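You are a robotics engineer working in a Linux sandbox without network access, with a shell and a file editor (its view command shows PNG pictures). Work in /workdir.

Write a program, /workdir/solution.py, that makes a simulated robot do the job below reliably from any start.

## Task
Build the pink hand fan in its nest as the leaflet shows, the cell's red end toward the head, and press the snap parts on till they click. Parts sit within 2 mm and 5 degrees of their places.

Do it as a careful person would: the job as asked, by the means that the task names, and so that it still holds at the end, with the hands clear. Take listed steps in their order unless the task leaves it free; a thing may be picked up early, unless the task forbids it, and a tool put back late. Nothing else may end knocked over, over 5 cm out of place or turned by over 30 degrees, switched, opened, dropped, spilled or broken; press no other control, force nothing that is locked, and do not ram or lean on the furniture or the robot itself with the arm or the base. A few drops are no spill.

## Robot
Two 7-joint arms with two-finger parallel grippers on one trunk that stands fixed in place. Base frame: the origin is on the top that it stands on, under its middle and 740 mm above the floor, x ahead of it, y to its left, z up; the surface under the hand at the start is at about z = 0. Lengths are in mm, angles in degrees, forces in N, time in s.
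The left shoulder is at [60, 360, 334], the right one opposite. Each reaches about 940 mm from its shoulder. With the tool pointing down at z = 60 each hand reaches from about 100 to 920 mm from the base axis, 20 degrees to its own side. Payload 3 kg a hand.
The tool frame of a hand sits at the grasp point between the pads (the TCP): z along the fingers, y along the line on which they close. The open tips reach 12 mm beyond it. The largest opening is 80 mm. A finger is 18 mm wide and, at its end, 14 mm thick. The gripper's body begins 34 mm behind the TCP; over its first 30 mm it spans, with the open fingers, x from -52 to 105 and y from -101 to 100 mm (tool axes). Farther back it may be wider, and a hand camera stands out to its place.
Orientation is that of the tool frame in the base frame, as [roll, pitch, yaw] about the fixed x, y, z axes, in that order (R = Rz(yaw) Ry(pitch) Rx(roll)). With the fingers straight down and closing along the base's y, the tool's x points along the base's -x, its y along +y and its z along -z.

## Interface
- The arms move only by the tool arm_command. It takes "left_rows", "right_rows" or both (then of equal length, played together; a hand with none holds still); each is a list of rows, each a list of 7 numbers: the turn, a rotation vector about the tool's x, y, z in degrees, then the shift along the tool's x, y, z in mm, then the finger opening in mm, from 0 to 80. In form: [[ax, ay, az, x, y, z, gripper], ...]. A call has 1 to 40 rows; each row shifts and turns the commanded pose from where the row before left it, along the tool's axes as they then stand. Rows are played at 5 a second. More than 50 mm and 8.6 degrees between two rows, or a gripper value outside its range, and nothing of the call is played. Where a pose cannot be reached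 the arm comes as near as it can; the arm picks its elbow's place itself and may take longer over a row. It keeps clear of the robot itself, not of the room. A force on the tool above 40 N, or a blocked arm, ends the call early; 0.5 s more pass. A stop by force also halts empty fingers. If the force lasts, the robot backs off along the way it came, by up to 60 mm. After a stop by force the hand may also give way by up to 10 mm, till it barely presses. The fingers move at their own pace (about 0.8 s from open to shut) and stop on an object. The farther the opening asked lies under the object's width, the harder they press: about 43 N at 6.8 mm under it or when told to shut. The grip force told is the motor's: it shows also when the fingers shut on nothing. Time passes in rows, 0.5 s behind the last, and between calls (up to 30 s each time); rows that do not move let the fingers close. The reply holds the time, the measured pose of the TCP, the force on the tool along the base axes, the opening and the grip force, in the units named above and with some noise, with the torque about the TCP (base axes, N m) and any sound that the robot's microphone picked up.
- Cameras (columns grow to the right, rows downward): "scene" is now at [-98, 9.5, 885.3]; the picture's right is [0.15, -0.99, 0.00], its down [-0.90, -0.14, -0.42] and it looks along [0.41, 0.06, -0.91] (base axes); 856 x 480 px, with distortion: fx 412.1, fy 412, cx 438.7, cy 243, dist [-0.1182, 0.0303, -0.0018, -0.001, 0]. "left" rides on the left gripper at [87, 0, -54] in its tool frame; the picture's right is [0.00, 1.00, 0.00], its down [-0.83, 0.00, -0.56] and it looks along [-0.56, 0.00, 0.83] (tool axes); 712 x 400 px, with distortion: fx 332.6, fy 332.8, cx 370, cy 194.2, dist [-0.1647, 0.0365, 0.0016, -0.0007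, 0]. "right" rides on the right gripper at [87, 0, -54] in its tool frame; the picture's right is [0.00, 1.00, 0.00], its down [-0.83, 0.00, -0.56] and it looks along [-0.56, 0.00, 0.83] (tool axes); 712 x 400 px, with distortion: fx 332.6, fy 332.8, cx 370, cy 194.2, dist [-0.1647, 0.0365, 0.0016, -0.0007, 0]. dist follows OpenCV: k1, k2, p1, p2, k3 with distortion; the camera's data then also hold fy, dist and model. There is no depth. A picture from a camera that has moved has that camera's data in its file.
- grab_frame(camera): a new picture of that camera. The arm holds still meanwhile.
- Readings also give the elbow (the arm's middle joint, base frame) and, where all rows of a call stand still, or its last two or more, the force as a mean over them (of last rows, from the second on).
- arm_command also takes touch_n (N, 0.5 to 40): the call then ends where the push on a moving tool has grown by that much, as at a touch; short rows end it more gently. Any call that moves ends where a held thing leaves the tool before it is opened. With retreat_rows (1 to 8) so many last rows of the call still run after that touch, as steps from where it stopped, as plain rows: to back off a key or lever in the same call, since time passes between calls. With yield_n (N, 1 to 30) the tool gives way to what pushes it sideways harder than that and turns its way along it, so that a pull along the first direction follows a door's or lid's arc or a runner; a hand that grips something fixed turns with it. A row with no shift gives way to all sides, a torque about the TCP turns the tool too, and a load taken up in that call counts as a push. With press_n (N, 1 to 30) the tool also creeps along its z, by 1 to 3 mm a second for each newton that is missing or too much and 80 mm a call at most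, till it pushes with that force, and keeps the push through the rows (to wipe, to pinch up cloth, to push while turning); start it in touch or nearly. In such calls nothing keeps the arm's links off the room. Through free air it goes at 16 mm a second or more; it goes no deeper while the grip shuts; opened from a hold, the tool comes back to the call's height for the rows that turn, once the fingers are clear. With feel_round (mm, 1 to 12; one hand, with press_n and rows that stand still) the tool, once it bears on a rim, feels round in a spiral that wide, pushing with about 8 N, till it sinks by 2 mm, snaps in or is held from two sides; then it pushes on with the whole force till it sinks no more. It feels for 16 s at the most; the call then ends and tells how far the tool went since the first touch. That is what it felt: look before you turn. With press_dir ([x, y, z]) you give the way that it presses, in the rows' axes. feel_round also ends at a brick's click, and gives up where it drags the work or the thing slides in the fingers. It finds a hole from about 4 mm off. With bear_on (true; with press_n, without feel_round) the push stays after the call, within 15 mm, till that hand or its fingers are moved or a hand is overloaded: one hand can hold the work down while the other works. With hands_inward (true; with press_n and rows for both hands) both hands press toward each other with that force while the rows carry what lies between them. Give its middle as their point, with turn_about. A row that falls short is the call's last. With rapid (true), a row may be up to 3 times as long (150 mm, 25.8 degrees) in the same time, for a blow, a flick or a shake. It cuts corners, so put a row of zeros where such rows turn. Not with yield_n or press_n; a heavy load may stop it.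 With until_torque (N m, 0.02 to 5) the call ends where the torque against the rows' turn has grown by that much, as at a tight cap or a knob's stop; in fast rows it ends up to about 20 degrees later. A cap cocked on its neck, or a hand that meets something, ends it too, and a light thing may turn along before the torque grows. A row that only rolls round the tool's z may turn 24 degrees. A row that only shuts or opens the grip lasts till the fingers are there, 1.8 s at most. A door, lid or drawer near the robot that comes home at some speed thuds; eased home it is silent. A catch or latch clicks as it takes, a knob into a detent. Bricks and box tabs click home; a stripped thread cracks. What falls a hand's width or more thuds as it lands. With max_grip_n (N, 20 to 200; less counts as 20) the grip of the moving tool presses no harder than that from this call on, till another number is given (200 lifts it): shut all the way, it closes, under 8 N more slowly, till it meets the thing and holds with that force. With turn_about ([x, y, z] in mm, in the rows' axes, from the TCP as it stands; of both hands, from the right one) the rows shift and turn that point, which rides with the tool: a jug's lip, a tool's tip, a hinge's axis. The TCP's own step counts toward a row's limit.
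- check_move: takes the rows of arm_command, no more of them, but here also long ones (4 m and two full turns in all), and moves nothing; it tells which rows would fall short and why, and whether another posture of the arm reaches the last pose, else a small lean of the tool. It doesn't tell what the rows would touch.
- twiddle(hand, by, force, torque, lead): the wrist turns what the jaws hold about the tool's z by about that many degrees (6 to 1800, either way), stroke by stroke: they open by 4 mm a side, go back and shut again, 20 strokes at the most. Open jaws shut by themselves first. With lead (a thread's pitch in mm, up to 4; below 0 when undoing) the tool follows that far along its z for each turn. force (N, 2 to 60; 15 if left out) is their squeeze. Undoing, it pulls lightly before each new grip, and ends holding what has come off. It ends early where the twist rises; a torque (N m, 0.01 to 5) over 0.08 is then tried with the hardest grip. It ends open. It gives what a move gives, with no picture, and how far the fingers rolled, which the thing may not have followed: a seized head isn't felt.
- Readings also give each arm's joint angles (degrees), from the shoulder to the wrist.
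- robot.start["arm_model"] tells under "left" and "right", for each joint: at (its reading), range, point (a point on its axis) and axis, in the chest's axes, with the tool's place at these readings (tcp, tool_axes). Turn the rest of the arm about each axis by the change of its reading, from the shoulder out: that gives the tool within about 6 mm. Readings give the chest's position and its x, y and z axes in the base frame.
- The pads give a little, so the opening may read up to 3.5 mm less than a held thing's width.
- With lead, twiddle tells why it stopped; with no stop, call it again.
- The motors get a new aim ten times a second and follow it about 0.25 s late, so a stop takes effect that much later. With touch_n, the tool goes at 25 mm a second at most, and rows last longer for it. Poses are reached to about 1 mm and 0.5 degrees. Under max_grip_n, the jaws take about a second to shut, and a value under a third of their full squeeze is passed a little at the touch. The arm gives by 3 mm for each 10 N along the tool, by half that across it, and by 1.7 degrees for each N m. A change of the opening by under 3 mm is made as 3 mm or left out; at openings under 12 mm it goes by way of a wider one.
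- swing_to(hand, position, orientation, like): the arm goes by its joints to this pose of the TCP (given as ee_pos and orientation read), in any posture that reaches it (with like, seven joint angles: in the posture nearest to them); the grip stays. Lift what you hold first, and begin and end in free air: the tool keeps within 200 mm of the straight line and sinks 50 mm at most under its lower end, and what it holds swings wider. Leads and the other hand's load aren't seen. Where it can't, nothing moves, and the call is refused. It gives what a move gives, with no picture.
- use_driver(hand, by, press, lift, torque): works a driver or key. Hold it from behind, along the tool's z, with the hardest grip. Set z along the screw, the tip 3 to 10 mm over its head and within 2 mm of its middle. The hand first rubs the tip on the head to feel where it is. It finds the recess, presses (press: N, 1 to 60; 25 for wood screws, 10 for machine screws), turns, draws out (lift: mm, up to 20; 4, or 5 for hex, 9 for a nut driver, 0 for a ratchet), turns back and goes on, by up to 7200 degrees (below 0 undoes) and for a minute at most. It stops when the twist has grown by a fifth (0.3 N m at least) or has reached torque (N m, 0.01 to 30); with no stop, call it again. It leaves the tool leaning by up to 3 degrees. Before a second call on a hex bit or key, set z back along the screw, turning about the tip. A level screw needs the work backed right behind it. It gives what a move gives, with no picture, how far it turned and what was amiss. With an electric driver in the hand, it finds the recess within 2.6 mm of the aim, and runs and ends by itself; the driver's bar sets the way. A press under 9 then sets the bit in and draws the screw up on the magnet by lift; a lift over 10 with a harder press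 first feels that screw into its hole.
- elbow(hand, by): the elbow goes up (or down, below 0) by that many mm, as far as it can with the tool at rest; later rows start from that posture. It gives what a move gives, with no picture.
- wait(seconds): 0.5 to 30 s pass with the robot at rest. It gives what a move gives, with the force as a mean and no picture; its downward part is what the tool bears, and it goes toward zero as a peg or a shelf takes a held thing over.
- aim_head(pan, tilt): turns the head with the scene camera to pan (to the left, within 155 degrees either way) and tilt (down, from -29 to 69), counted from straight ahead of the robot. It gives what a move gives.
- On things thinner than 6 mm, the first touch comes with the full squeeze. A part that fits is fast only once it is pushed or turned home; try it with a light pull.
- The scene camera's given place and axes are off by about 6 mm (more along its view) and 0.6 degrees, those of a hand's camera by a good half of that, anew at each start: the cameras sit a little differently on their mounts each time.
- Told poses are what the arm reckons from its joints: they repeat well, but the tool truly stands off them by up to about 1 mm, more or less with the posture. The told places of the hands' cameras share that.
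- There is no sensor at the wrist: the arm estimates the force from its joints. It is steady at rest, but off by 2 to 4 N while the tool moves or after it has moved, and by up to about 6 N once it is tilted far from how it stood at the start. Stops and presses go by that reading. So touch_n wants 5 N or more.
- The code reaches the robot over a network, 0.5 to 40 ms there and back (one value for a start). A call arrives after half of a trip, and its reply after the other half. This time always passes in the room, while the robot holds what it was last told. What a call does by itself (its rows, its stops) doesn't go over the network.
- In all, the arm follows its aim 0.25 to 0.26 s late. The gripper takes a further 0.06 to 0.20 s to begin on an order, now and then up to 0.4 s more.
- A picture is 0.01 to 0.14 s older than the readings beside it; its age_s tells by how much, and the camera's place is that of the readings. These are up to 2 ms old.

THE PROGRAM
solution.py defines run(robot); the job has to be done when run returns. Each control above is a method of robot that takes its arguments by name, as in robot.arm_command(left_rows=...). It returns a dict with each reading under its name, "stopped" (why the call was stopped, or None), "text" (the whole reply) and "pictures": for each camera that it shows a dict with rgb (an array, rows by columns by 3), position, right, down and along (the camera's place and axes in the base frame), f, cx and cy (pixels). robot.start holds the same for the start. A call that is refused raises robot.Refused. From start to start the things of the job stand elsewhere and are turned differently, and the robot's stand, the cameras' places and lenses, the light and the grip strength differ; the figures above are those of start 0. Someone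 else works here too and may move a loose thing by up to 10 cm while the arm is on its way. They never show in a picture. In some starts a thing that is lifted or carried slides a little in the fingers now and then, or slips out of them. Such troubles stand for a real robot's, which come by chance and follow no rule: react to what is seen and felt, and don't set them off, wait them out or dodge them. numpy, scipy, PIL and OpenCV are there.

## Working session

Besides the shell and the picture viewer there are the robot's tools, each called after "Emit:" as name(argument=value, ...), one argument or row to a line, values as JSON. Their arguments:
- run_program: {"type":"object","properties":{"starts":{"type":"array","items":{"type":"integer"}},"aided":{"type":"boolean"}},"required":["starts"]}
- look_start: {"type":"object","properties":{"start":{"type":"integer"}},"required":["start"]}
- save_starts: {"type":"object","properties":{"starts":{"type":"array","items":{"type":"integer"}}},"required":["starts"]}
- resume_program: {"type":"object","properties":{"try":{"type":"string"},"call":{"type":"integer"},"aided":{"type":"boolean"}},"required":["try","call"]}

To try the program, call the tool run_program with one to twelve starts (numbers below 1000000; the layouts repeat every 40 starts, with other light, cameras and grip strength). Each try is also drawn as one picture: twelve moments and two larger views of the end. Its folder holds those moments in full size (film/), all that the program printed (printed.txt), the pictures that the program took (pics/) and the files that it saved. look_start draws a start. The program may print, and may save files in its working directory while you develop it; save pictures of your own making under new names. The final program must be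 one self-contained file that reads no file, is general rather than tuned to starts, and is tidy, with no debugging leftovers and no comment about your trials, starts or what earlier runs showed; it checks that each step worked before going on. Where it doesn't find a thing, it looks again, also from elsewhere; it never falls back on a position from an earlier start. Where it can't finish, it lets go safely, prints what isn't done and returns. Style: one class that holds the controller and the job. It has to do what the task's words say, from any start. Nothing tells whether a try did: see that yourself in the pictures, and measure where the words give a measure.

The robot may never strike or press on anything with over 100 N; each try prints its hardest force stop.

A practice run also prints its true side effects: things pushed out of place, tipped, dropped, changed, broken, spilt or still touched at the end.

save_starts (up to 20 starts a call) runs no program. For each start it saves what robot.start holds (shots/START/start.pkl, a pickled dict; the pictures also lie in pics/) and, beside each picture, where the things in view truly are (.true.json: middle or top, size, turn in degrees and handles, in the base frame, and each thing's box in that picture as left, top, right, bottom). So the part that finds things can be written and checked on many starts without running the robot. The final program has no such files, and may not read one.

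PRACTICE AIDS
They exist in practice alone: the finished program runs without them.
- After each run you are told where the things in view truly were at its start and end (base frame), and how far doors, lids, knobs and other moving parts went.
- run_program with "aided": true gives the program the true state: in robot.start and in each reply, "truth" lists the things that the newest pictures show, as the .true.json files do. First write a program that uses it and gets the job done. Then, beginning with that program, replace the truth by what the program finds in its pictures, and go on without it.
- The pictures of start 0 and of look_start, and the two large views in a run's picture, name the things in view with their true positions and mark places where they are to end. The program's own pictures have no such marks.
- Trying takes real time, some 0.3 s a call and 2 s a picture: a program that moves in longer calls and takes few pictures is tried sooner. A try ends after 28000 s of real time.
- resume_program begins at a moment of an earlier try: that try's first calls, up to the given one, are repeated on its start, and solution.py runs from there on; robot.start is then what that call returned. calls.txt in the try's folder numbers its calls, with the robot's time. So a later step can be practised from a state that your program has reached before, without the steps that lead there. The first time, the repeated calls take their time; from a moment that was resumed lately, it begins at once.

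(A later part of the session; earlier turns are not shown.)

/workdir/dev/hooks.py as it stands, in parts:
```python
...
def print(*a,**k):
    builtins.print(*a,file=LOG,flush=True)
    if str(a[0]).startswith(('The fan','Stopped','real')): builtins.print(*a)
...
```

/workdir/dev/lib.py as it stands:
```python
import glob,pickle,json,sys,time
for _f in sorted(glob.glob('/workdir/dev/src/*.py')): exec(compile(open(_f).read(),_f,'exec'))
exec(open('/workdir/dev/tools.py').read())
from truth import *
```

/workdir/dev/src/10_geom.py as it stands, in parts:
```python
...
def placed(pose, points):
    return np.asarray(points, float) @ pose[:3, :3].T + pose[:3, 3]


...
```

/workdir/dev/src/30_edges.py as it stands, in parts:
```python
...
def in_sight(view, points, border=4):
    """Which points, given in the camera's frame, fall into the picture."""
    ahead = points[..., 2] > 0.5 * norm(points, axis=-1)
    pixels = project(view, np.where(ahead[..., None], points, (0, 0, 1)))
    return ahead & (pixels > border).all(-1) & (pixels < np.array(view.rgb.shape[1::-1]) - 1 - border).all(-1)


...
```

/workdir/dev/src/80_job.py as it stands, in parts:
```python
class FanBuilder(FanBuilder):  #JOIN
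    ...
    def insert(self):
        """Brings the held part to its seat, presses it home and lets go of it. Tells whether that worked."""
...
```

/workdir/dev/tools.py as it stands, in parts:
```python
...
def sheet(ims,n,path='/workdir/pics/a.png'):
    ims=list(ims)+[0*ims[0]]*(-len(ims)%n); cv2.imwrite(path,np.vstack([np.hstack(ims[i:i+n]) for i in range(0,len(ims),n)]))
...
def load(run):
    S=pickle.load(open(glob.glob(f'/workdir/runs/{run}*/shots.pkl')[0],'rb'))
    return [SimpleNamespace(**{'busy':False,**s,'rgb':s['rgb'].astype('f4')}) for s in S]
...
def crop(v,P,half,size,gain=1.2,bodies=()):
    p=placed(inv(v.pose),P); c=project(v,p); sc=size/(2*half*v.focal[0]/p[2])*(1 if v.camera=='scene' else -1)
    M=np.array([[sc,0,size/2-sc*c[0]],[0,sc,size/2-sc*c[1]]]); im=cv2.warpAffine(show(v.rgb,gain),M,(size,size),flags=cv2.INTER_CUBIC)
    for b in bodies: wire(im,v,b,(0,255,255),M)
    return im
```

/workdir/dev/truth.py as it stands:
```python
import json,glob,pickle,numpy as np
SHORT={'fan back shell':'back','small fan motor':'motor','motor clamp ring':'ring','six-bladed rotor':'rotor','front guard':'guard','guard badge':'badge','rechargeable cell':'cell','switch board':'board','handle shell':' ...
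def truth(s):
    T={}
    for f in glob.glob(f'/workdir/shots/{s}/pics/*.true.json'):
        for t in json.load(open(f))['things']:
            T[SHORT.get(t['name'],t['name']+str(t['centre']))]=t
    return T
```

Emit:
run_program(
  starts=[216,223,224,226,229,231,234,236,201,205,209,217],
  aided=true,
)

```text
start 216: the program ran to its end; ended at 526 s after 424 calls; force stops 0; side effects: none; picture: runs/033_start216/film.png
truly, at the start (base frame, mm): fan back shell middle [362.0, 55.0, 10.0], turned -96.0 degrees; small fan motor middle [311.0, -335.0, 13.0], turned -90.0 degrees; switch board middle [200.0, -8.0, 10.0], turned 129.0 degrees; motor clamp ring middle [92.0, -185.0, 5.0], turned -179.0 degrees; six-bladed rotor middle [361.0, -415.0, 7.0], turned -96.0 degrees; front guard middle [432.0, 252.0, 16.0], turned -131.0 degrees; guard badge middle [487.0, -323.0, 5.0], turned -94.0 degrees; rechargeable cell middle [423.0, -217.0, 9.0], turned -126.0 degrees; handle shell middle [188.0, 200.0, 9.0], turned -168.0 degrees; push button middle [180.0, -89.0, 5.0], turned -146.0 degrees; hand fan leaflet middle [627.0, -70.0, 133.0], turned -90.0 degrees; unfinished fan middle [381.0, -563.0, 34.0], turned -93.0 degrees; cell rest middle [288.0, -235.0, 9.0], turned -90.0 degrees; unfinished fan middle [466.0, -647.0, 34.0], turned -87.0 degrees; unfinished fan middle [291.0, -649.0, 34.0], turned -85.0 degrees
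truly, at the end (base frame, mm): fan back shell middle [354.0, -69.0, 20.0], turned -90.0 degrees; switch board middle [342.0, -70.0, 34.0], turned -90.0 degrees; motor clamp ring middle [414.0, -69.0, 24.0], turned -54.0 degrees; six-bladed rotor middle [413.0, -69.0, 37.0], turned 151.0 degrees; front guard middle [414.0, -69.0, 40.0], turned -111.0 degrees; guard badge middle [414.0, -69.0, 53.0], turned -94.0 degrees; handle shell middle [305.0, -69.0, 29.0], turned -90.0 degrees; push button middle [346.0, -70.0, 43.0], turned -66.0 degrees
The fan is built.
real 625 cpu 60

start 223: the program ran to its end; ended at 575 s after 461 calls; force stops 0; side effects: none; picture: runs/033_start223/film.png
truly, at the start (base frame, mm): fan back shell middle [343.0, 254.0, 10.0], turned -79.0 degrees; small fan motor middle [414.0, -82.0, 13.0], turned -99.0 degrees; switch board middle [241.0, -218.0, 20.0], turned -56.0 degrees; motor clamp ring middle [445.0, -195.0, 5.0], turned -29.0 degrees; six-bladed rotor middle [583.0, -264.0, 7.0], turned 99.0 degrees; front guard middle [453.0, 451.0, 16.0], turned 21.0 degrees; guard badge middle [245.0, -203.0, 5.0], turned 89.0 degrees; rechargeable cell middle [166.0, -64.0, 9.0], turned 141.0 degrees; handle shell middle [259.0, 397.0, 9.0], turned 0.0 degrees; push button middle [141.0, -145.0, 5.0], turned -125.0 degrees; hand fan leaflet middle [595.0, 46.0, 133.0], turned -91.0 degrees; unfinished fan middle [381.0, -413.0, 34.0], turned -93.0 degrees; unfinished fan middle [466.0, -498.0, 34.0], turned -87.0 degrees
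truly, at the end (base frame, mm): fan back shell middle [354.0, 80.0, 20.0], turned -90.0 degrees; switch board middle [342.0, 80.0, 34.0], turned -90.0 degrees; motor clamp ring middle [414.0, 81.0, 24.0], turned -9.0 degrees; six-bladed rotor middle [414.0, 81.0, 37.0], turned 91.0 degrees; front guard middle [414.0, 81.0, 40.0], turned 1.0 degrees; guard badge middle [414.0, 81.0, 53.0], turned 129.0 degrees; handle shell middle [305.0, 80.0, 29.0], turned -90.0 degrees; push button middle [346.0, 80.0, 43.0], turned -45.0 degrees
The fan is built.
real 719 cpu 89

start 224: the program ran to its end; ended at 587 s after 470 calls; force stops 1, the hardest at 40 N; side effects: none; picture: runs/033_start224/film.png
truly, at the start (base frame, mm): fan back shell middle [299.0, 273.0, 10.0], turned -83.0 degrees; small fan motor middle [166.0, -115.0, 13.0], turned 106.0 degrees; switch board middle [308.0, -251.0, 10.0], turned 131.0 degrees; motor clamp ring middle [115.0, 44.0, 5.0], turned -153.0 degrees; six-bladed rotor middle [422.0, -45.0, 7.0], turned 117.0 degrees; front guard middle [491.0, 475.0, 16.0], turned -93.0 degrees; guard badge middle [217.0, -257.0, 5.0], turned -108.0 degrees; rechargeable cell middle [199.0, 80.0, 9.0], turned -178.0 degrees; handle shell middle [300.0, 497.0, 9.0], turned 139.0 degrees; push button middle [426.0, -222.0, 5.0], turned 144.0 degrees; hand fan leaflet middle [623.0, 116.0, 133.0], turned -90.0 degrees; cell rest middle [288.0, -35.0, 9.0], turned -90.0 degrees; unfinished fan middle [381.0, -363.0, 34.0], turned -93.0 degrees; unfinished fan middle [466.0, -447.0, 34.0], turned -87.0 degrees; unfinished fan middle [291.0, -449.0, 34.0], turned -85.0 degrees
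truly, at the end (base frame, mm): fan back shell middle [353.0, 130.0, 20.0], turned -90.0 degrees; six-bladed rotor middle [413.0, 130.0, 37.0], turned 152.0 degrees; front guard middle [413.0, 130.0, 40.0], turned -113.0 degrees; guard badge middle [413.0, 130.0, 53.0], turned -8.0 degrees; rechargeable cell middle [287.0, 130.0, 24.0], turned -89.0 degrees; handle shell middle [304.0, 130.0, 29.0], turned -90.0 degrees; push button middle [345.0, 130.0, 43.0], turned 124.0 degrees
The fan is built.
real 718 cpu 78

start 226: the program ran to its end; ended at 488 s after 408 calls; force stops 0; side effects: none; picture: runs/033_start226/film.png
truly, at the start (base frame, mm): fan back shell middle [368.0, 74.0, 10.0], turned -88.0 degrees; small fan motor middle [381.0, -231.0, 13.0], turned 59.0 degrees; switch board middle [468.0, -272.0, 10.0], turned 148.0 degrees; motor clamp ring middle [568.0, -427.0, 5.0], turned 113.0 degrees; six-bladed rotor middle [468.0, -375.0, 7.0], turned -160.0 degrees; front guard middle [492.0, 293.0, 16.0], turned 173.0 degrees; guard badge middle [307.0, -420.0, 5.0], turned 56.0 degrees; rechargeable cell middle [198.0, -106.0, 14.0], turned -93.0 degrees; handle shell middle [198.0, 221.0, 9.0], turned -95.0 degrees; push button middle [196.0, -147.0, 5.0], turned -30.0 degrees; hand fan leaflet middle [617.0, -2.0, 133.0], turned -88.0 degrees; unfinished fan middle [381.0, -563.0, 34.0], turned -93.0 degrees; unfinished fan middle [466.0, -647.0, 34.0], turned -87.0 degrees; unfinished fan middle [291.0, -649.0, 34.0], turned -85.0 degrees; cell rest middle [288.0, -235.0, 9.0], turned -90.0 degrees; unfinished fan middle [291.0, -722.0, 34.0], turned -94.0 degrees
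truly, at the end (base frame, mm): fan back shell middle [353.0, -71.0, 20.0], turned -90.0 degrees; switch board middle [341.0, -71.0, 34.0], turned -91.0 degrees; motor clamp ring middle [413.0, -71.0, 24.0], turned 153.0 degrees; six-bladed rotor middle [413.0, -71.0, 37.0], turned -85.0 degrees; front guard middle [413.0, -71.0, 40.0], turned 168.0 degrees; guard badge middle [413.0, -71.0, 53.0], turned -144.0 degrees; handle shell middle [305.0, -71.0, 29.0], turned -90.0 degrees; push button middle [345.0, -71.0, 43.0], turned 90.0 degrees
The fan is built.
real 580 cpu 53

start 229: the program ran to its end; ended at 531 s after 439 calls; force stops 0; side effects: none; picture: runs/033_start229/film.png
truly, at the start (base frame, mm): fan back shell middle [229.0, 160.0, 10.0], turned -94.0 degrees; small fan motor middle [397.0, 159.0, 13.0], turned 178.0 degrees; switch board middle [336.0, 3.0, 20.0], turned 32.0 degrees; motor clamp ring middle [398.0, -193.0, 5.0], turned -58.0 degrees; six-bladed rotor middle [341.0, -349.0, 7.0], turned 11.0 degrees; front guard middle [485.0, 328.0, 16.0], turned 160.0 degrees; guard badge middle [158.0, -221.0, 5.0], turned -22.0 degrees; rechargeable cell middle [435.0, -7.0, 19.0], turned -24.0 degrees; handle shell middle [302.0, 306.0, 9.0], turned -19.0 degrees; push button middle [212.0, -284.0, 5.0], turned 18.0 degrees; hand fan leaflet middle [627.0, 30.0, 133.0], turned -90.0 degrees; unfinished fan middle [381.0, -463.0, 34.0], turned -93.0 degrees; unfinished fan middle [466.0, -548.0, 34.0], turned -87.0 degrees
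truly, at the end (base frame, mm): fan back shell middle [354.0, 30.0, 20.0], turned -90.0 degrees; switch board middle [342.0, 29.0, 34.0], turned -91.0 degrees; motor clamp ring middle [414.0, 29.0, 24.0], turned -38.0 degrees; six-bladed rotor middle [413.0, 29.0, 37.0], turned 29.0 degrees; front guard middle [414.0, 29.0, 40.0], turned 160.0 degrees; guard badge middle [414.0, 29.0, 53.0], turned 53.0 degrees; handle shell middle [305.0, 30.0, 29.0], turned -90.0 degrees; push button middle [346.0, 29.0, 43.0], turned 138.0 degrees
The fan is built.
real 653 cpu 66

start 231: the program ran to its end; ended at 517 s after 411 calls; force stops 0; side effects: none; picture: runs/033_start231/film.png
truly, at the start (base frame, mm): fan back shell middle [235.0, 191.0, 10.0], turned 78.0 degrees; small fan motor middle [394.0, -91.0, 13.0], turned 146.0 degrees; switch board middle [378.0, -273.0, 10.0], turned 130.0 degrees; motor clamp ring middle [98.0, -179.0, 5.0], turned 162.0 degrees; six-bladed rotor middle [439.0, -297.0, 7.0], turned -18.0 degrees; front guard middle [609.0, 357.0, 16.0], turned -163.0 degrees; guard badge middle [231.0, -308.0, 5.0], turned 144.0 degrees; rechargeable cell middle [294.0, -278.0, 9.0], turned -177.0 degrees; handle shell middle [327.0, 316.0, 9.0], turned 83.0 degrees; push button middle [161.0, -169.0, 5.0], turned 5.0 degrees; hand fan leaflet middle [627.0, 30.0, 133.0], turned -90.0 degrees; unfinished fan middle [381.0, -463.0, 34.0], turned -93.0 degrees; cell rest middle [288.0, -135.0, 9.0], turned -90.0 degrees; unfinished fan middle [466.0, -547.0, 34.0], turned -87.0 degrees; unfinished fan middle [291.0, -549.0, 34.0], turned -85.0 degrees; unfinished fan middle [466.0, -628.0, 34.0], turned -92.0 degrees
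truly, at the end (base frame, mm): fan back shell middle [354.0, 29.0, 20.0], turned -90.0 degrees; switch board middle [342.0, 29.0, 34.0], turned -90.0 degrees; motor clamp ring middle [414.0, 29.0, 24.0], turned -101.0 degrees; six-bladed rotor middle [413.0, 29.0, 37.0], turned -31.0 degrees; front guard middle [414.0, 29.0, 40.0], turned -144.0 degrees; guard badge middle [414.0, 29.0, 53.0], turned -96.0 degrees; handle shell middle [305.0, 29.0, 29.0], turned -90.0 degrees; push button middle [346.0, 29.0, 43.0], turned 85.0 degrees
The fan is built.
real 609 cpu 60

start 234: the program ran to its end; ended at 523 s after 424 calls; force stops 0; side effects: none; picture: runs/033_start234/film.png
truly, at the start (base frame, mm): fan back shell middle [349.0, 191.0, 10.0], turned -88.0 degrees; small fan motor middle [487.0, -73.0, 13.0], turned -18.0 degrees; switch board middle [254.0, -203.0, 10.0], turned -115.0 degrees; motor clamp ring middle [193.0, -208.0, 5.0], turned -95.0 degrees; six-bladed rotor middle [236.0, -307.0, 7.0], turned 156.0 degrees; front guard middle [478.0, 345.0, 16.0], turned -69.0 degrees; guard badge middle [163.0, -2.0, 5.0], turned -107.0 degrees; rechargeable cell middle [436.0, 85.0, 19.0], turned 171.0 degrees; handle shell middle [242.0, 359.0, 9.0], turned 60.0 degrees; push button middle [414.0, -367.0, 5.0], turned 18.0 degrees; hand fan leaflet middle [627.0, 30.0, 133.0], turned -90.0 degrees; unfinished fan middle [381.0, -463.0, 34.0], turned -93.0 degrees; unfinished fan middle [466.0, -547.0, 34.0], turned -87.0 degrees
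truly, at the end (base frame, mm): fan back shell middle [354.0, 30.0, 20.0], turned -90.0 degrees; six-bladed rotor middle [413.0, 30.0, 37.0], turned -85.0 degrees; front guard middle [414.0, 30.0, 40.0], turned -107.0 degrees; guard badge middle [414.0, 30.0, 53.0], turned -67.0 degrees; rechargeable cell middle [288.0, 30.0, 24.0], turned -91.0 degrees; handle shell middle [305.0, 30.0, 29.0], turned -90.0 degrees; push button middle [346.0, 30.0, 43.0], turned 78.0 degrees
The fan is built.
real 640 cpu 70

start 236: the program ran to its end; ended at 976 s after 556 calls; force stops 0; side effects: none; picture: runs/033_start236/film.png
truly, at the start (base frame, mm): fan back shell middle [358.0, 110.0, 10.0], turned -86.0 degrees; small fan motor middle [214.0, -374.0, 13.0], turned -65.0 degrees; switch board middle [199.0, 17.0, 10.0], turned -47.0 degrees; motor clamp ring middle [199.0, -253.0, 5.0], turned -32.0 degrees; six-bladed rotor middle [345.0, -397.0, 7.0], turned 35.0 degrees; front guard middle [457.0, 241.0, 16.0], turned 92.0 degrees; guard badge middle [157.0, -85.0, 5.0], turned 171.0 degrees; rechargeable cell middle [108.0, -136.0, 9.0], turned -176.0 degrees; handle shell middle [314.0, 274.0, 9.0], turned -144.0 degrees; push button middle [403.0, -191.0, 5.0], turned -97.0 degrees; hand fan leaflet middle [615.0, -77.0, 133.0], turned -90.0 degrees; cell rest middle [288.0, -185.0, 9.0], turned -90.0 degrees; unfinished fan middle [381.0, -513.0, 34.0], turned -93.0 degrees
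truly, at the end (base frame, mm): fan back shell middle [353.0, -19.0, 20.0], turned -90.0 degrees; switch board middle [282.0, -127.0, 6.0], turned -20.0 degrees; six-bladed rotor middle [413.0, -19.0, 37.0], turned -85.0 degrees; front guard middle [413.0, -19.0, 40.0], turned 108.0 degrees; guard badge middle [413.0, -19.0, 53.0], turned 170.0 degrees; rechargeable cell middle [287.0, -20.0, 24.0], turned -90.0 degrees; handle shell middle [314.0, 274.0, 9.0], turned -144.0 degrees; push button middle [413.0, -270.0, 5.0], turned -102.0 degrees
Stopped: the switch board can't be reached. Not fitted: switch board, handle shell, push button.
real 1160 cpu 312

start 201: the program ran to its end; ended at 746 s after 503 calls; force stops 0; side effects: none; picture: runs/033_start201/film.png
truly, at the start (base frame, mm): fan back shell middle [292.0, 597.0, 10.0], turned 92.0 degrees; small fan motor middle [201.0, 20.0, 13.0], turned 104.0 degrees; switch board middle [189.0, 495.0, 10.0], turned -96.0 degrees; motor clamp ring middle [413.0, 218.0, 5.0], turned 90.0 degrees; six-bladed rotor middle [386.0, 119.0, 7.0], turned -103.0 degrees; front guard middle [422.0, 842.0, 16.0], turned -20.0 degrees; guard badge middle [58.0, 188.0, 5.0], turned -56.0 degrees; rechargeable cell middle [436.0, 282.0, 9.0], turned 45.0 degrees; handle shell middle [156.0, 733.0, 9.0], turned -35.0 degrees; push button middle [160.0, 157.0, 5.0], turned -120.0 degrees; unfinished fan middle [381.0, -63.0, 34.0], turned -93.0 degrees; unfinished fan middle [466.0, -148.0, 34.0], turned -87.0 degrees; hand fan leaflet middle [594.0, 402.0, 133.0], turned -89.0 degrees; cell rest middle [288.0, 265.0, 9.0], turned -90.0 degrees; unfinished fan middle [291.0, -149.0, 34.0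], turned -85.0 degrees; unfinished fan middle [466.0, -228.0, 34.0], turned -92.0 degrees
truly, at the end (base frame, mm): fan back shell middle [354.0, 430.0, 20.0], turned -90.0 degrees; switch board middle [342.0, 430.0, 34.0], turned -90.0 degrees; motor clamp ring middle [414.0, 430.0, 24.0], turned 130.0 degrees; six-bladed rotor middle [414.0, 430.0, 37.0], turned -88.0 degrees; front guard middle [414.0, 430.0, 40.0], turned -20.0 degrees; guard badge middle [414.0, 430.0, 53.0], turned 170.0 degrees; handle shell middle [305.0, 430.0, 29.0], turned -90.0 degrees; push button middle [346.0, 430.0, 43.0], turned -39.0 degrees
The fan is built.
real 922 cpu 151

start 205: the program ran to its end; ended at 590 s after 447 calls; force stops 0; side effects: none; picture: runs/033_start205/film.png
truly, at the start (base frame, mm): fan back shell middle [255.0, 537.0, 10.0], turned -85.0 degrees; small fan motor middle [380.0, 152.0, 13.0], turned 159.0 degrees; switch board middle [346.0, 64.0, 10.0], turned 50.0 degrees; motor clamp ring middle [463.0, 161.0, 5.0], turned -54.0 degrees; six-bladed rotor middle [407.0, -30.0, 7.0], turned -5.0 degrees; front guard middle [377.0, 731.0, 16.0], turned 35.0 degrees; guard badge middle [115.0, 90.0, 5.0], turned -126.0 degrees; rechargeable cell middle [124.0, 6.0, 9.0], turned 99.0 degrees; handle shell middle [472.0, 603.0, 9.0], turned 99.0 degrees; push button middle [423.0, 235.0, 5.0], turned 5.0 degrees; hand fan leaflet middle [627.0, 330.0, 133.0], turned -90.0 degrees; cell rest middle [288.0, 165.0, 9.0], turned -90.0 degrees; unfinished fan middle [381.0, -163.0, 34.0], turned -93.0 degrees
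truly, at the end (base frame, mm): fan back shell middle [354.0, 330.0, 20.0], turned -90.0 degrees; six-bladed rotor middle [413.0, 330.0, 37.0], turned 29.0 degrees; front guard middle [414.0, 330.0, 40.0], turned -5.0 degrees; guard badge middle [414.0, 330.0, 53.0], turned 34.0 degrees; rechargeable cell middle [288.0, 330.0, 24.0], turned -89.0 degrees; handle shell middle [305.0, 330.0, 29.0], turned -90.0 degrees; push button middle [346.0, 331.0, 43.0], turned -76.0 degrees
The fan is built.
real 712 cpu 70

start 209: the program ran to its end; ended at 524 s after 414 calls; force stops 0; side effects: none; picture: runs/033_start209/film.png
truly, at the start (base frame, mm): fan back shell middle [361.0, 213.0, 10.0], turned -102.0 degrees; small fan motor middle [412.0, -299.0, 13.0], turned 78.0 degrees; switch board middle [217.0, -228.0, 10.0], turned 97.0 degrees; motor clamp ring middle [425.0, -78.0, 5.0], turned 73.0 degrees; six-bladed rotor middle [550.0, -281.0, 7.0], turned 82.0 degrees; front guard middle [466.0, 361.0, 16.0], turned -76.0 degrees; guard badge middle [137.0, -80.0, 5.0], turned 129.0 degrees; rechargeable cell middle [290.0, -384.0, 9.0], turned -91.0 degrees; handle shell middle [261.0, 352.0, 9.0], turned -124.0 degrees; push button middle [191.0, 84.0, 5.0], turned 25.0 degrees; hand fan leaflet middle [627.0, 30.0, 133.0], turned -90.0 degrees; unfinished fan middle [381.0, -463.0, 34.0], turned -93.0 degrees; cell rest middle [288.0, -135.0, 9.0], turned -90.0 degrees; unfinished fan middle [466.0, -548.0, 34.0], turned -87.0 degrees
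truly, at the end (base frame, mm): fan back shell middle [354.0, 30.0, 20.0], turned -90.0 degrees; six-bladed rotor middle [414.0, 30.0, 37.0], turned 151.0 degrees; front guard middle [414.0, 30.0, 40.0], turned -76.0 degrees; guard badge middle [414.0, 30.0, 53.0], turned 129.0 degrees; rechargeable cell middle [288.0, 30.0, 24.0], turned -90.0 degrees; handle shell middle [305.0, 30.0, 29.0], turned -90.0 degrees; push button middle [346.0, 29.0, 43.0], turned -15.0 degrees
The fan is built.
real 656 cpu 67

start 217: the program ran to its end; ended at 1095 s after 936 calls; force stops 0; side effects: none; picture: runs/033_start217/film.png
truly, at the start (base frame, mm): fan back shell middle [227.0, 223.0, 10.0], turned -76.0 degrees; small fan motor middle [59.0, -153.0, 13.0], turned -37.0 degrees; switch board middle [165.0, 26.0, 16.0], turned 167.0 degrees; motor clamp ring middle [379.0, -70.0, 5.0], turned -111.0 degrees; six-bladed rotor middle [322.0, -209.0, 7.0], turned -51.0 degrees; front guard middle [487.0, 422.0, 16.0], turned 112.0 degrees; guard badge middle [56.0, -237.0, 5.0], turned -179.0 degrees; rechargeable cell middle [312.0, 78.0, 19.0], turned -74.0 degrees; handle shell middle [307.0, 403.0, 9.0], turned -171.0 degrees; push button middle [408.0, -338.0, 5.0], turned 129.0 degrees; hand fan leaflet middle [557.0, 77.0, 133.0], turned -88.0 degrees; cell rest middle [238.0, -85.0, 9.0], turned -90.0 degrees; unfinished fan middle [331.0, -413.0, 34.0], turned -93.0 degrees
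truly, at the end (base frame, mm): fan back shell middle [303.0, 81.0, 20.0], turned -90.0 degrees; switch board middle [291.0, 81.0, 34.0], turned -90.0 degrees; six-bladed rotor middle [364.0, 81.0, 37.0], turned -30.0 degrees; front guard middle [363.0, 81.0, 40.0], turned 53.0 degrees; guard badge middle [363.0, 81.0, 53.0], turned -80.0 degrees; rechargeable cell middle [237.0, 80.0, 24.0], turned -86.0 degrees; handle shell middle [363.0, -69.0, 9.0], turned 45.0 degrees; push button middle [408.0, -338.0, 5.0], turned 129.0 degrees
Stopped: the handle shell would not go into its place. Not fitted: handle shell, push button.
real 1247 cpu 147
```

```bash
cd /workdir; grep -A60 "===== switch board" runs/033_start236/log.txt | cut -c1-190 | head -48; echo ......; grep -A62 "===== cell" runs/033_start217/log.txt | cut -c1-200
```

```text
===== switch board 308 435.6
 grip switch board ('right', 90, 'direct', 27, 47, 0, '', '', '', [76, 25, 0, 131, 0, 25, 29]) 0.2
 fit switch board [187.68 155.08   0.  ] 45 tilt 0 1.0 83
 grip switch board ('right', 16, 'direct', 27, 45, 0, '', '', '', [77, 25, -1, 131, 1, 25, 31]) 0.1
 gripped [ 0.03  0.05 -0.05  0.02] ('TRUE', [4.0, -0.1, 5.2], 0, 0)
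 take True 324 10.9 32.3
 insert False ([342.0, -20.0, 75.0], [64.0, 85.0], -90.0, 2)
 grip switch board None 3.2
 fit switch board [378.92  10.82   9.1 ] 87 tilt 25 0.32 27
 fit switch board [385.23 -49.99   2.68] -86 tilt 23 0.32 27
 fit switch board [383.58 -49.56   5.45] -89 tilt 21 0.3 25
 unsure switch board False
 search switch board
survey 330 shell(315,272) rest(289,-184) button(403,-190)
 search -> True
 grip switch board None 2.9
 fit switch board [442.52 -70.11  -8.06] 13 tilt 30 0.26 23
 fit switch board [435.68 -78.16   4.82] -51 tilt 17 0.21 17
 fit switch board [430.99 -76.57  11.62] -91 tilt 18 0.26 22
 unsure switch board False
 search switch board
survey 339 shell(315,274) rest(289,-184) button(403,-190)
 search -> True
 grip switch board None 2.8
 fit switch board [413.94  17.31   8.45] -74 tilt 7 0.33 29
 fit switch board [401.11  14.24  25.51] -167 tilt 9 0.33 27
 fit switch board [359.63  12.84  62.75] 132 tilt 6 0.29 24
 unsure switch board False
 search switch board
survey 348 shell(315,274) rest(289,-184) button(403,-190)
 search -> True
 grip switch board None 2.8
--- move aside push button {}
 grip push button ('right', 15, 'aside', 30, -40, 0, '', '', '', [25, 10, 1, 158, -1, 12, 67]) 1.1
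  HEARD thud 352
 fit push button [ 402.72 -190.54    0.  ] 0 tilt 0 1.0 44
 grip push button ('right', 2, 'aside', 30, -40, 0, '', '', '', [25, 10, 1, 158, -1, 12, 67]) 0.6
 take True 363 14.1 32.6
 handy? push button [ 413. -270.] -45 ('right', 17, np.True_)
 lower -0.2 [[0.3, -0.0, -0.3], [0.8, -0.0, -0.4], [-0.4, 0.3, 7.8]] [-0.2  0.3  0.4] 369
 aside push button True [ 412.48 -269.68  -44.9 ]
 grip switch board None 2.6
 fit switch board [495.11 -36.12  -1.38] -11 tilt 18 0.35 27
 fit switch board [ 314.81 -140.64   11.04] 165 tilt 31 0.17 15
 fit switch board [312.76  17.72  -4.11] 90 tilt 34 0.24 20
 unsure switch board False
 search switch board
  REFUSED swing_to right [ 347. -360.  670.] [40, 8, 2, 148, 0, 24, 43] [0, -35, 0, 100, 0, 115, 0] it found no way there; nothing
......
===== cell 323 451.2
 grip cell ('right', 96, 'direct', 33, 0, 0, '', '', '', [42, 7, -1, 162, 1, 11, 39]) 0.2
 fit cell [ 338.07 -125.01    0.  ] 0 tilt 0 0.94 101
 grip cell ('right', 19, 'direct', 33, 0, 0, '', '', '', [42, 7, -2, 162, 1, 11, 39]) 0.1
 gripped [-0.17  0.15 -0.05 -0.08] ('TRUE', [-0.1, -0.1, 10.0], 34, -1)
 take True 337 16.5 30.2
  swing right [286. 109. 150.] [ 68.  12.  -4. 133.   1.  35.  67.] [-20.  -3.   4.  19.  -1. -16. -18.] stopped (right hand): the held thing left the tool; the commanded pose is now the measured one
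  STOP 338 swing_to stopped (right hand): the held thing left the tool; the commanded pose is now the measured one
 insert False ([343.0, -34.0, 9.0], [0.0, 18.0], 90.0, 92)
 grip cell ('right', 58, 'direct', 33, -2, 0, '', '', '', [48, 13, 0, 152, 0, 15, 49]) 0.2
 fit cell [342.85 -32.63   0.  ] 0 tilt 0 0.85 92
 grip cell ('right', 470, 'aside', 33, 0, 0, '', '', '', [53, 13, -1, 152, 1, 15, 51]) 4.0
 fit cell [342.89 -32.35   0.  ] 0 tilt 0 0.98 106
 grip cell ('right', 470, 'aside', 33, 0, 0, '', '', '', [53, 13, -1, 152, 1, 15, 51]) 3.4
 take True 353 16.5 30.9
 handy? cell [363. -95.] 0 ('right', 15, np.True_)
 lower -0.3 [[0.1, 0.2, -0.3], [0.1, 0.2, 0.4], [0.4, 0.4, 7.7]] [-0.4 -0.4  0.2] 359
 aside cell True [363.39 -94.83  -0.07]
 grip cell ('right', 17, 'direct', 33, 0, 0, '', '', '', [42, 11, 0, 155, 0, 14, 41]) 0.1
 fit cell [363.21 -94.62   0.  ] 0 tilt 0 0.87 94
 grip cell ('right', 15, 'direct', 33, 0, 0, '', '', '', [41, 11, 0, 155, 0, 14, 41]) 0.1
 gripped [ 0.14  0.14 -0.07  0.1 ] ('TRUE', [-0.5, 0.4, 9.9], 77, 0)
 take True 374 16.5 30.7
 slide True [ 0.  0. -0.] [0.78 0.78 0.78 0.78] ('TRUE', [-0.7, 0.6, 9.9], 77, 1)
 fan [-0.05  0.16  0.04  0.05] [ 0.37 -0.96 -0.15]
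 lower 6.0 [[0.4, 0.4, -0.0], [0.2, 0.0, -0.3], [0.1, 0.4, 9.0]] [-0.4 -0.3  1.6] 383
 press True 6.0/4 6.0/6 5.4/7 5.4/8 4.1/9 1.4/4 1.3/1 [-0.17  0.23]
 insert True ([236.0, 80.0, 24.0], [14.0, 35.0], -90.0, 77)
===== switch board 392 537.0
 grip switch board ('right', 74, 'direct', 27, -112, 0, '', '', '', [64, 12, -38, 160, 33, 13, 107]) 0.2
 fit switch board [ 405.82 -245.86    0.  ] -113 tilt 0 0.95 79
 grip switch board ('right', 73, 'direct', 27, -113, 0, '', '', '', [65, 12, -39, 160, 34, 13, 107]) 0.2
 gripped [-0.01  0.06 -0.15  0.39] ('TRUE', [4.0, 0.2, 5.2], 0, 0)
 take True 406 11.1 31.2
 slide True [0. 0. 0.] [0.81 0.81 0.81 0.81] ('TRUE', [4.7, -0.1, 4.7], 0, 0)
 fan [ 0.34 -0.01  0.07 -0.03] [-0.45 -0.46 -0.02]
 lower 0.1 [[-0.2, -0.0, 0.2], [-0.4, -0.0, -0.2], [-0.0, 0.3, 3.1]] [-0.7 -0.6  0.7] 415
 press False 0.1/3 0.1/5 0.1/8 0.1/12 0.1/15 -0.1/17 0.0/5 [0.28 0.78]
 insert True ([291.0, 80.0, 34.0], [24.0, 44.0], -90.0, 0)
===== handle shell 424 572.7
 grip handle shell ('right', 558, 'aside', 49, 97, 0, '', '', '', [72, 58, -2, 66, 2, 55, -27]) 5.2
 fit handle shell [306.85 403.19   0.01] -81 tilt 0 0.84 76
 grip handle shell ('right', 514, 'aside', 49, 99, 0, '', '', '', [70, 63, 2, 57, -2, 60, -27]) 4.6
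 fit handle shell [306.68 403.15   0.01] -81 tilt 0 0.88 79
 grip handle shell ('left', 398, 'direct', 49, -81, 0, '', '', '', [19, 16, -40, 154, -144, -17, 45]) 0.1
 fit handle shell [306.89 403.46   0.01] -81 tilt 0 0.89 80
 grip handle shell ('left', 287, 'direct', 49, -81, 0, '', '', '', [21, 16, -41, 154, -142, -17, 43]) 0.1
 gripped [-0.01 -0.01  0.04 -0.3 ] ('TRUE', [-0.5, -0.6, 7.2], 0, 0)
 take True 448 33.5 30.1
  route left [254.  79.  87.] 3 0 1.3
  REFUSED swing_to left [533. 576. 150.] [23, 16, -44, 154, -141, -18, 42] [-21, 12, -4, 133, 1, 35, 42] it found no way there; nothing
  REFUSED swing_to left [518. 511. 106.] [23, 16, -44, 154, -141, -18, 42] [1, 14, -24, 144, -70, 9, 42] it found no way there; nothing
  swing left [533. 576. 150.] [-21.  12.  -4. 133.   1.  35.  42.] [  6.   2.  -5.   1. -16.  -4. -12.] stopped (left hand): the held thing left the tool; the commanded pose is now the measured one
  STOP 451 swing_to stopped (left hand): the held thing left the tool; the commanded pose is now the measured one
 insert False ([570.0, 554.0, 9.0], [0.0, 17.0], 133.0, 180)
 grip handle shell ('left', 145, 'direct', 49, 41, 0, '', '', '', [-26, 24, 1, 133, -1, 24, 17]) 0.1
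 fit handle shell [570.85 554.3    0.  ] 43 tilt 0 0.79 46
 grip handle shell ('left', 142, 'direct', 49, 43, 0, '', '', '', [-22, 26, 1, 127, -1, 26, 23]) 0.1
 fit handle shell [570.69 554.31   0.01] 43 tilt 0 0.71 64
 fit handle shell [570.69 554.31   0.01] 43 tilt 0 0.71 64
 grip handle shell ('left', 139, 'direct', 49, 43, 0, '', '', '', [-22, 26, 1, 127, -1, 26, 23]) 0.1
 gripped [ 0.03 -0.05 -0.11 -0.02] ('TRUE', [0.4, -0.0, 7.6], 180, 0)
 take True 468 33.5 31.0
```

```bash
cd /workdir; grep -A200 "===== switch board" runs/033_start236/log.txt | cut -c1-170 | grep -v REFUSED | sed -n 46,110p; echo .....;  grep -A200 "===== handle shell" runs/033_start217/log.txt | cut -c1-170 | sed -n 24,50p; cd dev; cat > /tmp/t.py <<'EOF'
import sys; sys.path.insert(0,'/workdir/dev')
from lib import *
S=load('033_start236'); ims=[]
i0=[i for i,v in enumerate(S) if v.tag=='over switch board'][0]
for i,v in list(enumerate(S))[i0:]:
    t=v.truth['switch board']; p=placed(inv(v.pose),np.array(t['centre']))
    print(i,v.tag,v.camera,v.time,t['centre'],t['tilt'],t['yaw'],round(norm(p)))
    if in_sight(v,p[None])[0] and len(ims)<9 and (v.camera!='scene'): ims.append(crop(v,np.array(t['centre']),60,300))
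S=load('033_start217')
for v in [v for v in S if v.truth['handle shell']['tilt']>100 and v.camera!='scene'][:3]: ims.append(crop(v,np.array(v.truth['handle shell']['centre']),75,300))
sheet(ims,4)
EOF
python /tmp/t.py | head -24
```

```text
 unsure switch board False
 search switch board
survey 377 shell(315,274) rest(289,-184) button(413,-270) board(287,-140)
 search -> True
 grip switch board ('left', 544, 'aside', 21, -87, 0, '', '', '', [65, 26, 0, 127, 0, 27, -21]) 2.9
 fit switch board [ 280.68 -132.61   17.39] 75 tilt 9 0.21 18
 fit switch board [ 296.41 -141.42    5.98] -121 tilt 30 0.22 18
 fit switch board [ 282.66 -126.26   10.4 ] -108 tilt 27 0.33 30
 unsure switch board False
 search switch board
survey 385 shell(315,274) rest(289,-184) button(413,-270) board(289,-140)
 search -> True
 grip switch board ('left', 548, 'aside', 21, -93, 0, '', '', '', [64, 26, 1, 127, -1, 27, -27]) 3.1
 fit switch board [ 282.4  -126.14   11.  ] -109 tilt 31 0.38 35
 fit switch board [ 294.15 -144.25    2.57] -127 tilt 30 0.22 18
 fit switch board [ 282.51 -126.02   11.2 ] -109 tilt 31 0.37 34
 unsure switch board False
 search switch board
survey 393 shell(315,274) rest(289,-184) button(413,-270)
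 fit switch board [ 288.37 -128.48    2.63] -87 tilt 53 0.43 36
 fit switch board [ 288.78 -125.99    0.09] 107 tilt 16 0.32 21
 fit switch board [ 283.93 -125.35   10.65] -108 tilt 41 0.42 35
 fit switch board [ 287.98 -130.49   -1.14] 14 tilt 37 0.24 21
 fit switch board [ 285.97 -127.05    6.73] -108 tilt 43 0.39 33
 fit switch board [ 292.68 -129.88   11.12] -56 tilt 3 0.24 20
 search -> True
 grip switch board None 0.8
  swing right [ 303. -664.  111.] [-60.   1.   8. 158.  -0.  21. -51.] [ 11.   0. -11.  -0.   1.   0.  -1.] None
 fit switch board [ 223.93 -611.78    2.7 ] -87 tilt 28 0.38 23
 fit switch board [ 227.25 -606.96   20.69] 5 tilt 6 0.55 27
 unsure switch board True
 grip switch board ('right', 671, 'aside', 21, -115, 12, '', '', '', [-47, 11, 13, 152, 136, -21, -57]) 2.0
 fit switch board [ 342.12 -665.38    0.  ] 175 tilt 0 0.25 21
 unsure switch board False
 search switch board
survey 417 shell(315,274) rest(289,-184) button(413,-270)
 fit switch board [ 283.32 -124.21   12.96] -110 tilt 46 0.42 35
 fit switch board [ 296.44 -128.82   -2.4 ] 135 tilt 16 0.26 22
 fit switch board [ 283.34 -124.84   12.44] -108 tilt 41 0.38 33
 fit switch board [ 280.78 -138.44    7.  ] -33 tilt 46 0.29 23
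 fit switch board [ 284.2  -125.33   10.71] -108 tilt 44 0.44 37
 fit switch board [ 296.87 -133.99    0.  ] -56 tilt 0 0.22 19
 search -> True
 grip switch board None 0.8
 fit switch board [ 223.86 -610.74    4.12] -180 tilt 27 0.32 23
 fit switch board [ 227.71 -599.28    6.26] 98 tilt 29 0.37 31
 unsure switch board False
 search switch board
survey 435 shell(315,274) rest(289,-184) button(413,-270)
 fit switch board [ 286.72 -126.7     6.98] -87 tilt 53 0.44 37
 fit switch board [ 298.86 -130.99   -7.41] 133 tilt 7 0.26 22
 fit switch board [ 283.08 -124.83   13.48] -107 tilt 41 0.43 37
 fit switch board [ 293.02 -132.53   -5.13] 23 tilt 29 0.2 17
 fit switch board [ 284.64 -125.92   10.02] -107 tilt 43 0.41 35
 fit switch board [ 289.76 -130.48   -0.  ] 121 tilt 0 0.21 18
 fit switch board [ 143.65 -376.12    9.02] 89 tilt 32 0.65 20
 fit switch board [ 437.63 -534.89   -2.19] 6 tilt 32 0.34 25
 fit switch board [140.38 391.14   9.83] 120 tilt 25 0.34 20
 fit switch board [125.75 326.92   3.11] -114 tilt 30 0.41 21
 fit switch board [ 729.15 -334.6    11.36] -139 tilt 24 0.29 20
 fit switch board [ 739.55 -263.35   -3.25] 114 tilt 17 0.27 18
 fit switch board [478.29 -65.09   2.43] 79 tilt 10 0.36 31
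 fit switch board [ 320.31 -228.77   -2.24] 175 tilt 34 0.19 16
 fit switch board [ 314.71 -494.23   10.4 ] 87 tilt 8 0.41 24
 fit switch board [ 80.46 284.73  -0.22] 92 tilt 17 0.42 19
.....
 take True 468 33.5 31.0
  REFUSED swing_to left [254.  79.  87.] [-26, -35, 30, 153, 23, 64, 11] [-35, 14, 79, 163, -45, 20, 87] it found no way there; nothing
 slide True [ 0.11  3.45 -0.75] [0.33 0.67 0.68 0.69] ('TRUE', [0.6, 0.5, 12.6], 180, 0)
 fan [ 0.14 -0.15  0.25 -0.02] [ 0.15  0.13 -0.03]
 lower 14.8 [[-0.1, 0.2, 0.2], [-0.3, -0.1, 0.5], [-0.1, -0.2, 3.8]] [-0.2  0.9  2.7] 477
 slide True [ 0.14  3.55 -1.  ] [0.32 0.66 0.67 0.69] ('TRUE', [0.0, 0.0, 12.2], 180, 0)
 fan [-0.04 -0.07  0.08  0.01] [ 0.51  0.12 -0.05]
 lower 14.8 [[-0.3, -0.1, 0.3], [0.6, -0.1, 0.3], [0.6, 0.0, 3.8]] [-0.8  0.1  2.4] 485
 slide True [ 0.18  3.3  -1.25] [0.31 0.64 0.68 0.69] ('TRUE', [0.4, 0.4, 12.3], 180, 0)
 fan [-0.3  -0.16  0.23 -0.01] [ 0.68  0.1  -0.08]
 lower 14.7 [[-0.0, -0.1, -0.2], [0.2, -0.2, 0.2], [0.5, -0.4, 3.7]] [-0.2  0.5  2.4] 493
 insert False ([252.0, 79.0, 74.0], [65.0, 83.0], 90.0, 180)
 handy? handle shell [363. -70.] 45 ('right', 87, np.True_)
 lower 1.1 [[0.2, -0.1, 0.2], [0.1, -0.1, -0.3], [-0.5, -0.4, 9.1]] [-2.7  2.7  4. ] 501
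 aside handle shell True [362.64 -70.59  44.98]
 grip handle shell ('right', 87, 'direct', 49, 45, 0, '', '', '', [43, 13, 0, 152, 0, 15, -1]) 0.2
 fit handle shell [362.39 -70.08   0.01] 45 tilt 0 0.69 62
 fit handle shell [362.39 -70.08   0.01] 45 tilt 0 0.69 62
 grip handle shell ('right', 21, 'direct', 49, 45, 0, '', '', '', [43, 13, 1, 152, -1, 15, -1]) 0.1
 gripped [ 0.11  0.2  -0.09  0.02] ('TRUE', [0.2, 0.4, 6.9], 180, 0)
 take True 519 33.2 30.9
 slide True [-0. -0.  0.] [0.64 0.64 0.64 0.64] ('TRUE', [0.5, 0.5, 7.0], 180, 0)
 fan [0.11 0.01 0.13 0.01] [ 0.49  0.01 -0.09]
 lower 13.3 [[0.5, 0.0, 0.4], [0.5, 0.9, 2.4], [0.4, 1.0, 16.3]] [-0.6 -0.4 -0.2] 528
 slide True [-0. -0.  0.] [0.64 0.64 0.64 0.64] ('TRUE', [-0.1, 0.3, 6.6], 180, 0)
 fan [ 0.07  0.24 -0.07  0.02] [ 0.5   0.08 -0.13]
 lower 13.2 [[-0.1, -0.1, 0.0], [0.4, 0.5, 2.4], [0.5, -0.0, 16.2]] [-0.2  0.9  0.4] 537Traceback (most recent call last):
  File "/tmp/t.py", line 4, in <module>
    i0=[i for i,v in enumerate(S) if v.tag=='over switch board'][0]
       ~~~~~~~~~~~~~~~~~~~~~~~~~~~~~~~~~~~~~~~~~~~~~~~~~~~~~~~~~^^^
IndexError: list index out of range
```

View /workdir/pics/a.png

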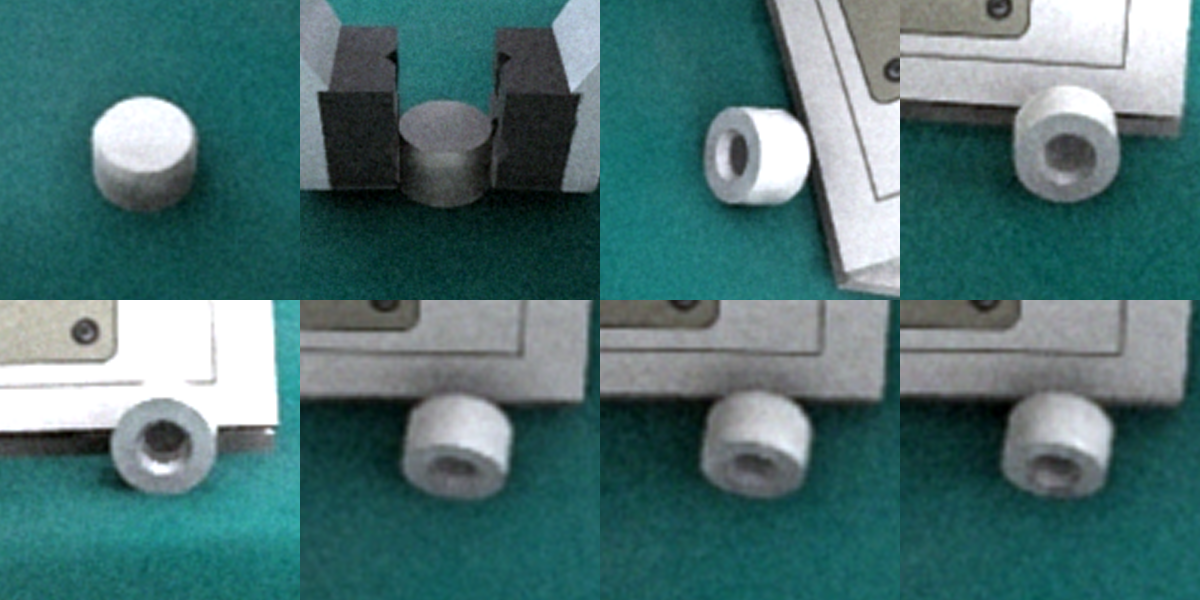

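```bash
cd /workdir/dev; cat > /tmp/t.py <<'EOF'
import sys; sys.path.insert(0,'/workdir/dev')
from lib import *
S=load('033_start236'); ims=[]
i0=[i for i,v in enumerate(S) if v.tag=='gripped switch board'][-1]
for i,v in list(enumerate(S))[i0:i0+18]:
    t=v.truth['switch board']; p=placed(inv(v.pose),np.array(t['centre']))
    print(i,v.tag,v.camera,v.time,getattr(v,'w',None),t['centre'],t['tilt'],t['yaw'],round(norm(p)))
    if in_sight(v,p[None])[0] and (v.camera!='scene') and (i<i0+3 or t['centre'][2]<20) and len(ims)<8: ims.append(crop(v,np.array(t['centre']),45,300))
S=load('033_start217')
for v in [v for v in S if v.truth['handle shell']['tilt']>100 and v.camera!='scene'][:4]: ims.append(crop(v,np.array(v.truth['handle shell']['centre']),75,300))
S=load('027_start125')
i0=[i for i,v in enumerate(S) if v.tag=='gripped rotor'][-1]
for i,v in list(enumerate(S))[i0:i0+3]:
    t=v.truth['rotor']; print(i,v.tag,v.camera,v.time,getattr(v,'w',None),t['centre'],t['tilt'])
sheet(ims,4)
EOF
python /tmp/t.py
```

```text
38 gripped switch board right 454.0 11.1 [185.0, 152.0, 10.0] 0 -45.0 104
39 hover switch board right 463.3 4.8 [316.0, -20.0, 97.0] 2 -90.0 110
40 scene scene 471.2 None [343.0, -360.0, 656.0] 1 -84.0 626
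41 scene right 479.7 4.8 [260.0, -20.0, 178.0] 2 -78.0 111
42 scene right 486.1 4.8 [368.0, -48.0, 96.0] 1 -78.0 111
43 scene scene 494.2 None [344.0, -361.0, 655.0] 1 -78.0 627
44 scene right 502.1 4.8 [260.0, -21.0, 178.0] 1 -78.0 111
45 scene right 508.4 4.8 [360.0, -6.0, 96.0] 1 -78.0 110
46 scene scene 516.3 None [344.0, -361.0, 653.0] 1 -76.0 627
47 scene right 524.1 4.6 [260.0, -21.0, 174.0] 2 -75.0 114
48 hover push button right 532.6 29.6 [282.0, -127.0, 6.0] 134 -20.0 127
49 hover switch board right 560.1 28.1 [282.0, -127.0, 6.0] 134 -20.0 176
50 scene scene 568.9 None [282.0, -127.0, 6.0] 134 -20.0 973
51 scene left 582.1 20.6 [282.0, -127.0, 6.0] 134 -20.0 148
52 scene scene 590.3 None [282.0, -127.0, 6.0] 134 -20.0 974
53 scene left 603.0 20.6 [282.0, -127.0, 6.0] 134 -20.0 149
54 scene scene 611.2 None [282.0, -127.0, 6.0] 134 -20.0 973
55 scene right 620.0 28.1 [282.0, -127.0, 6.0] 134 -20.0 287
28 gripped rotor right 287.3 24.2 [457.0, 168.0, 7.0] 0
29 hover rotor left 305.1 42.2 [413.0, 330.0, 38.0] 0
30 scene scene 310.6 None [413.0, 330.0, 38.0] 0
```

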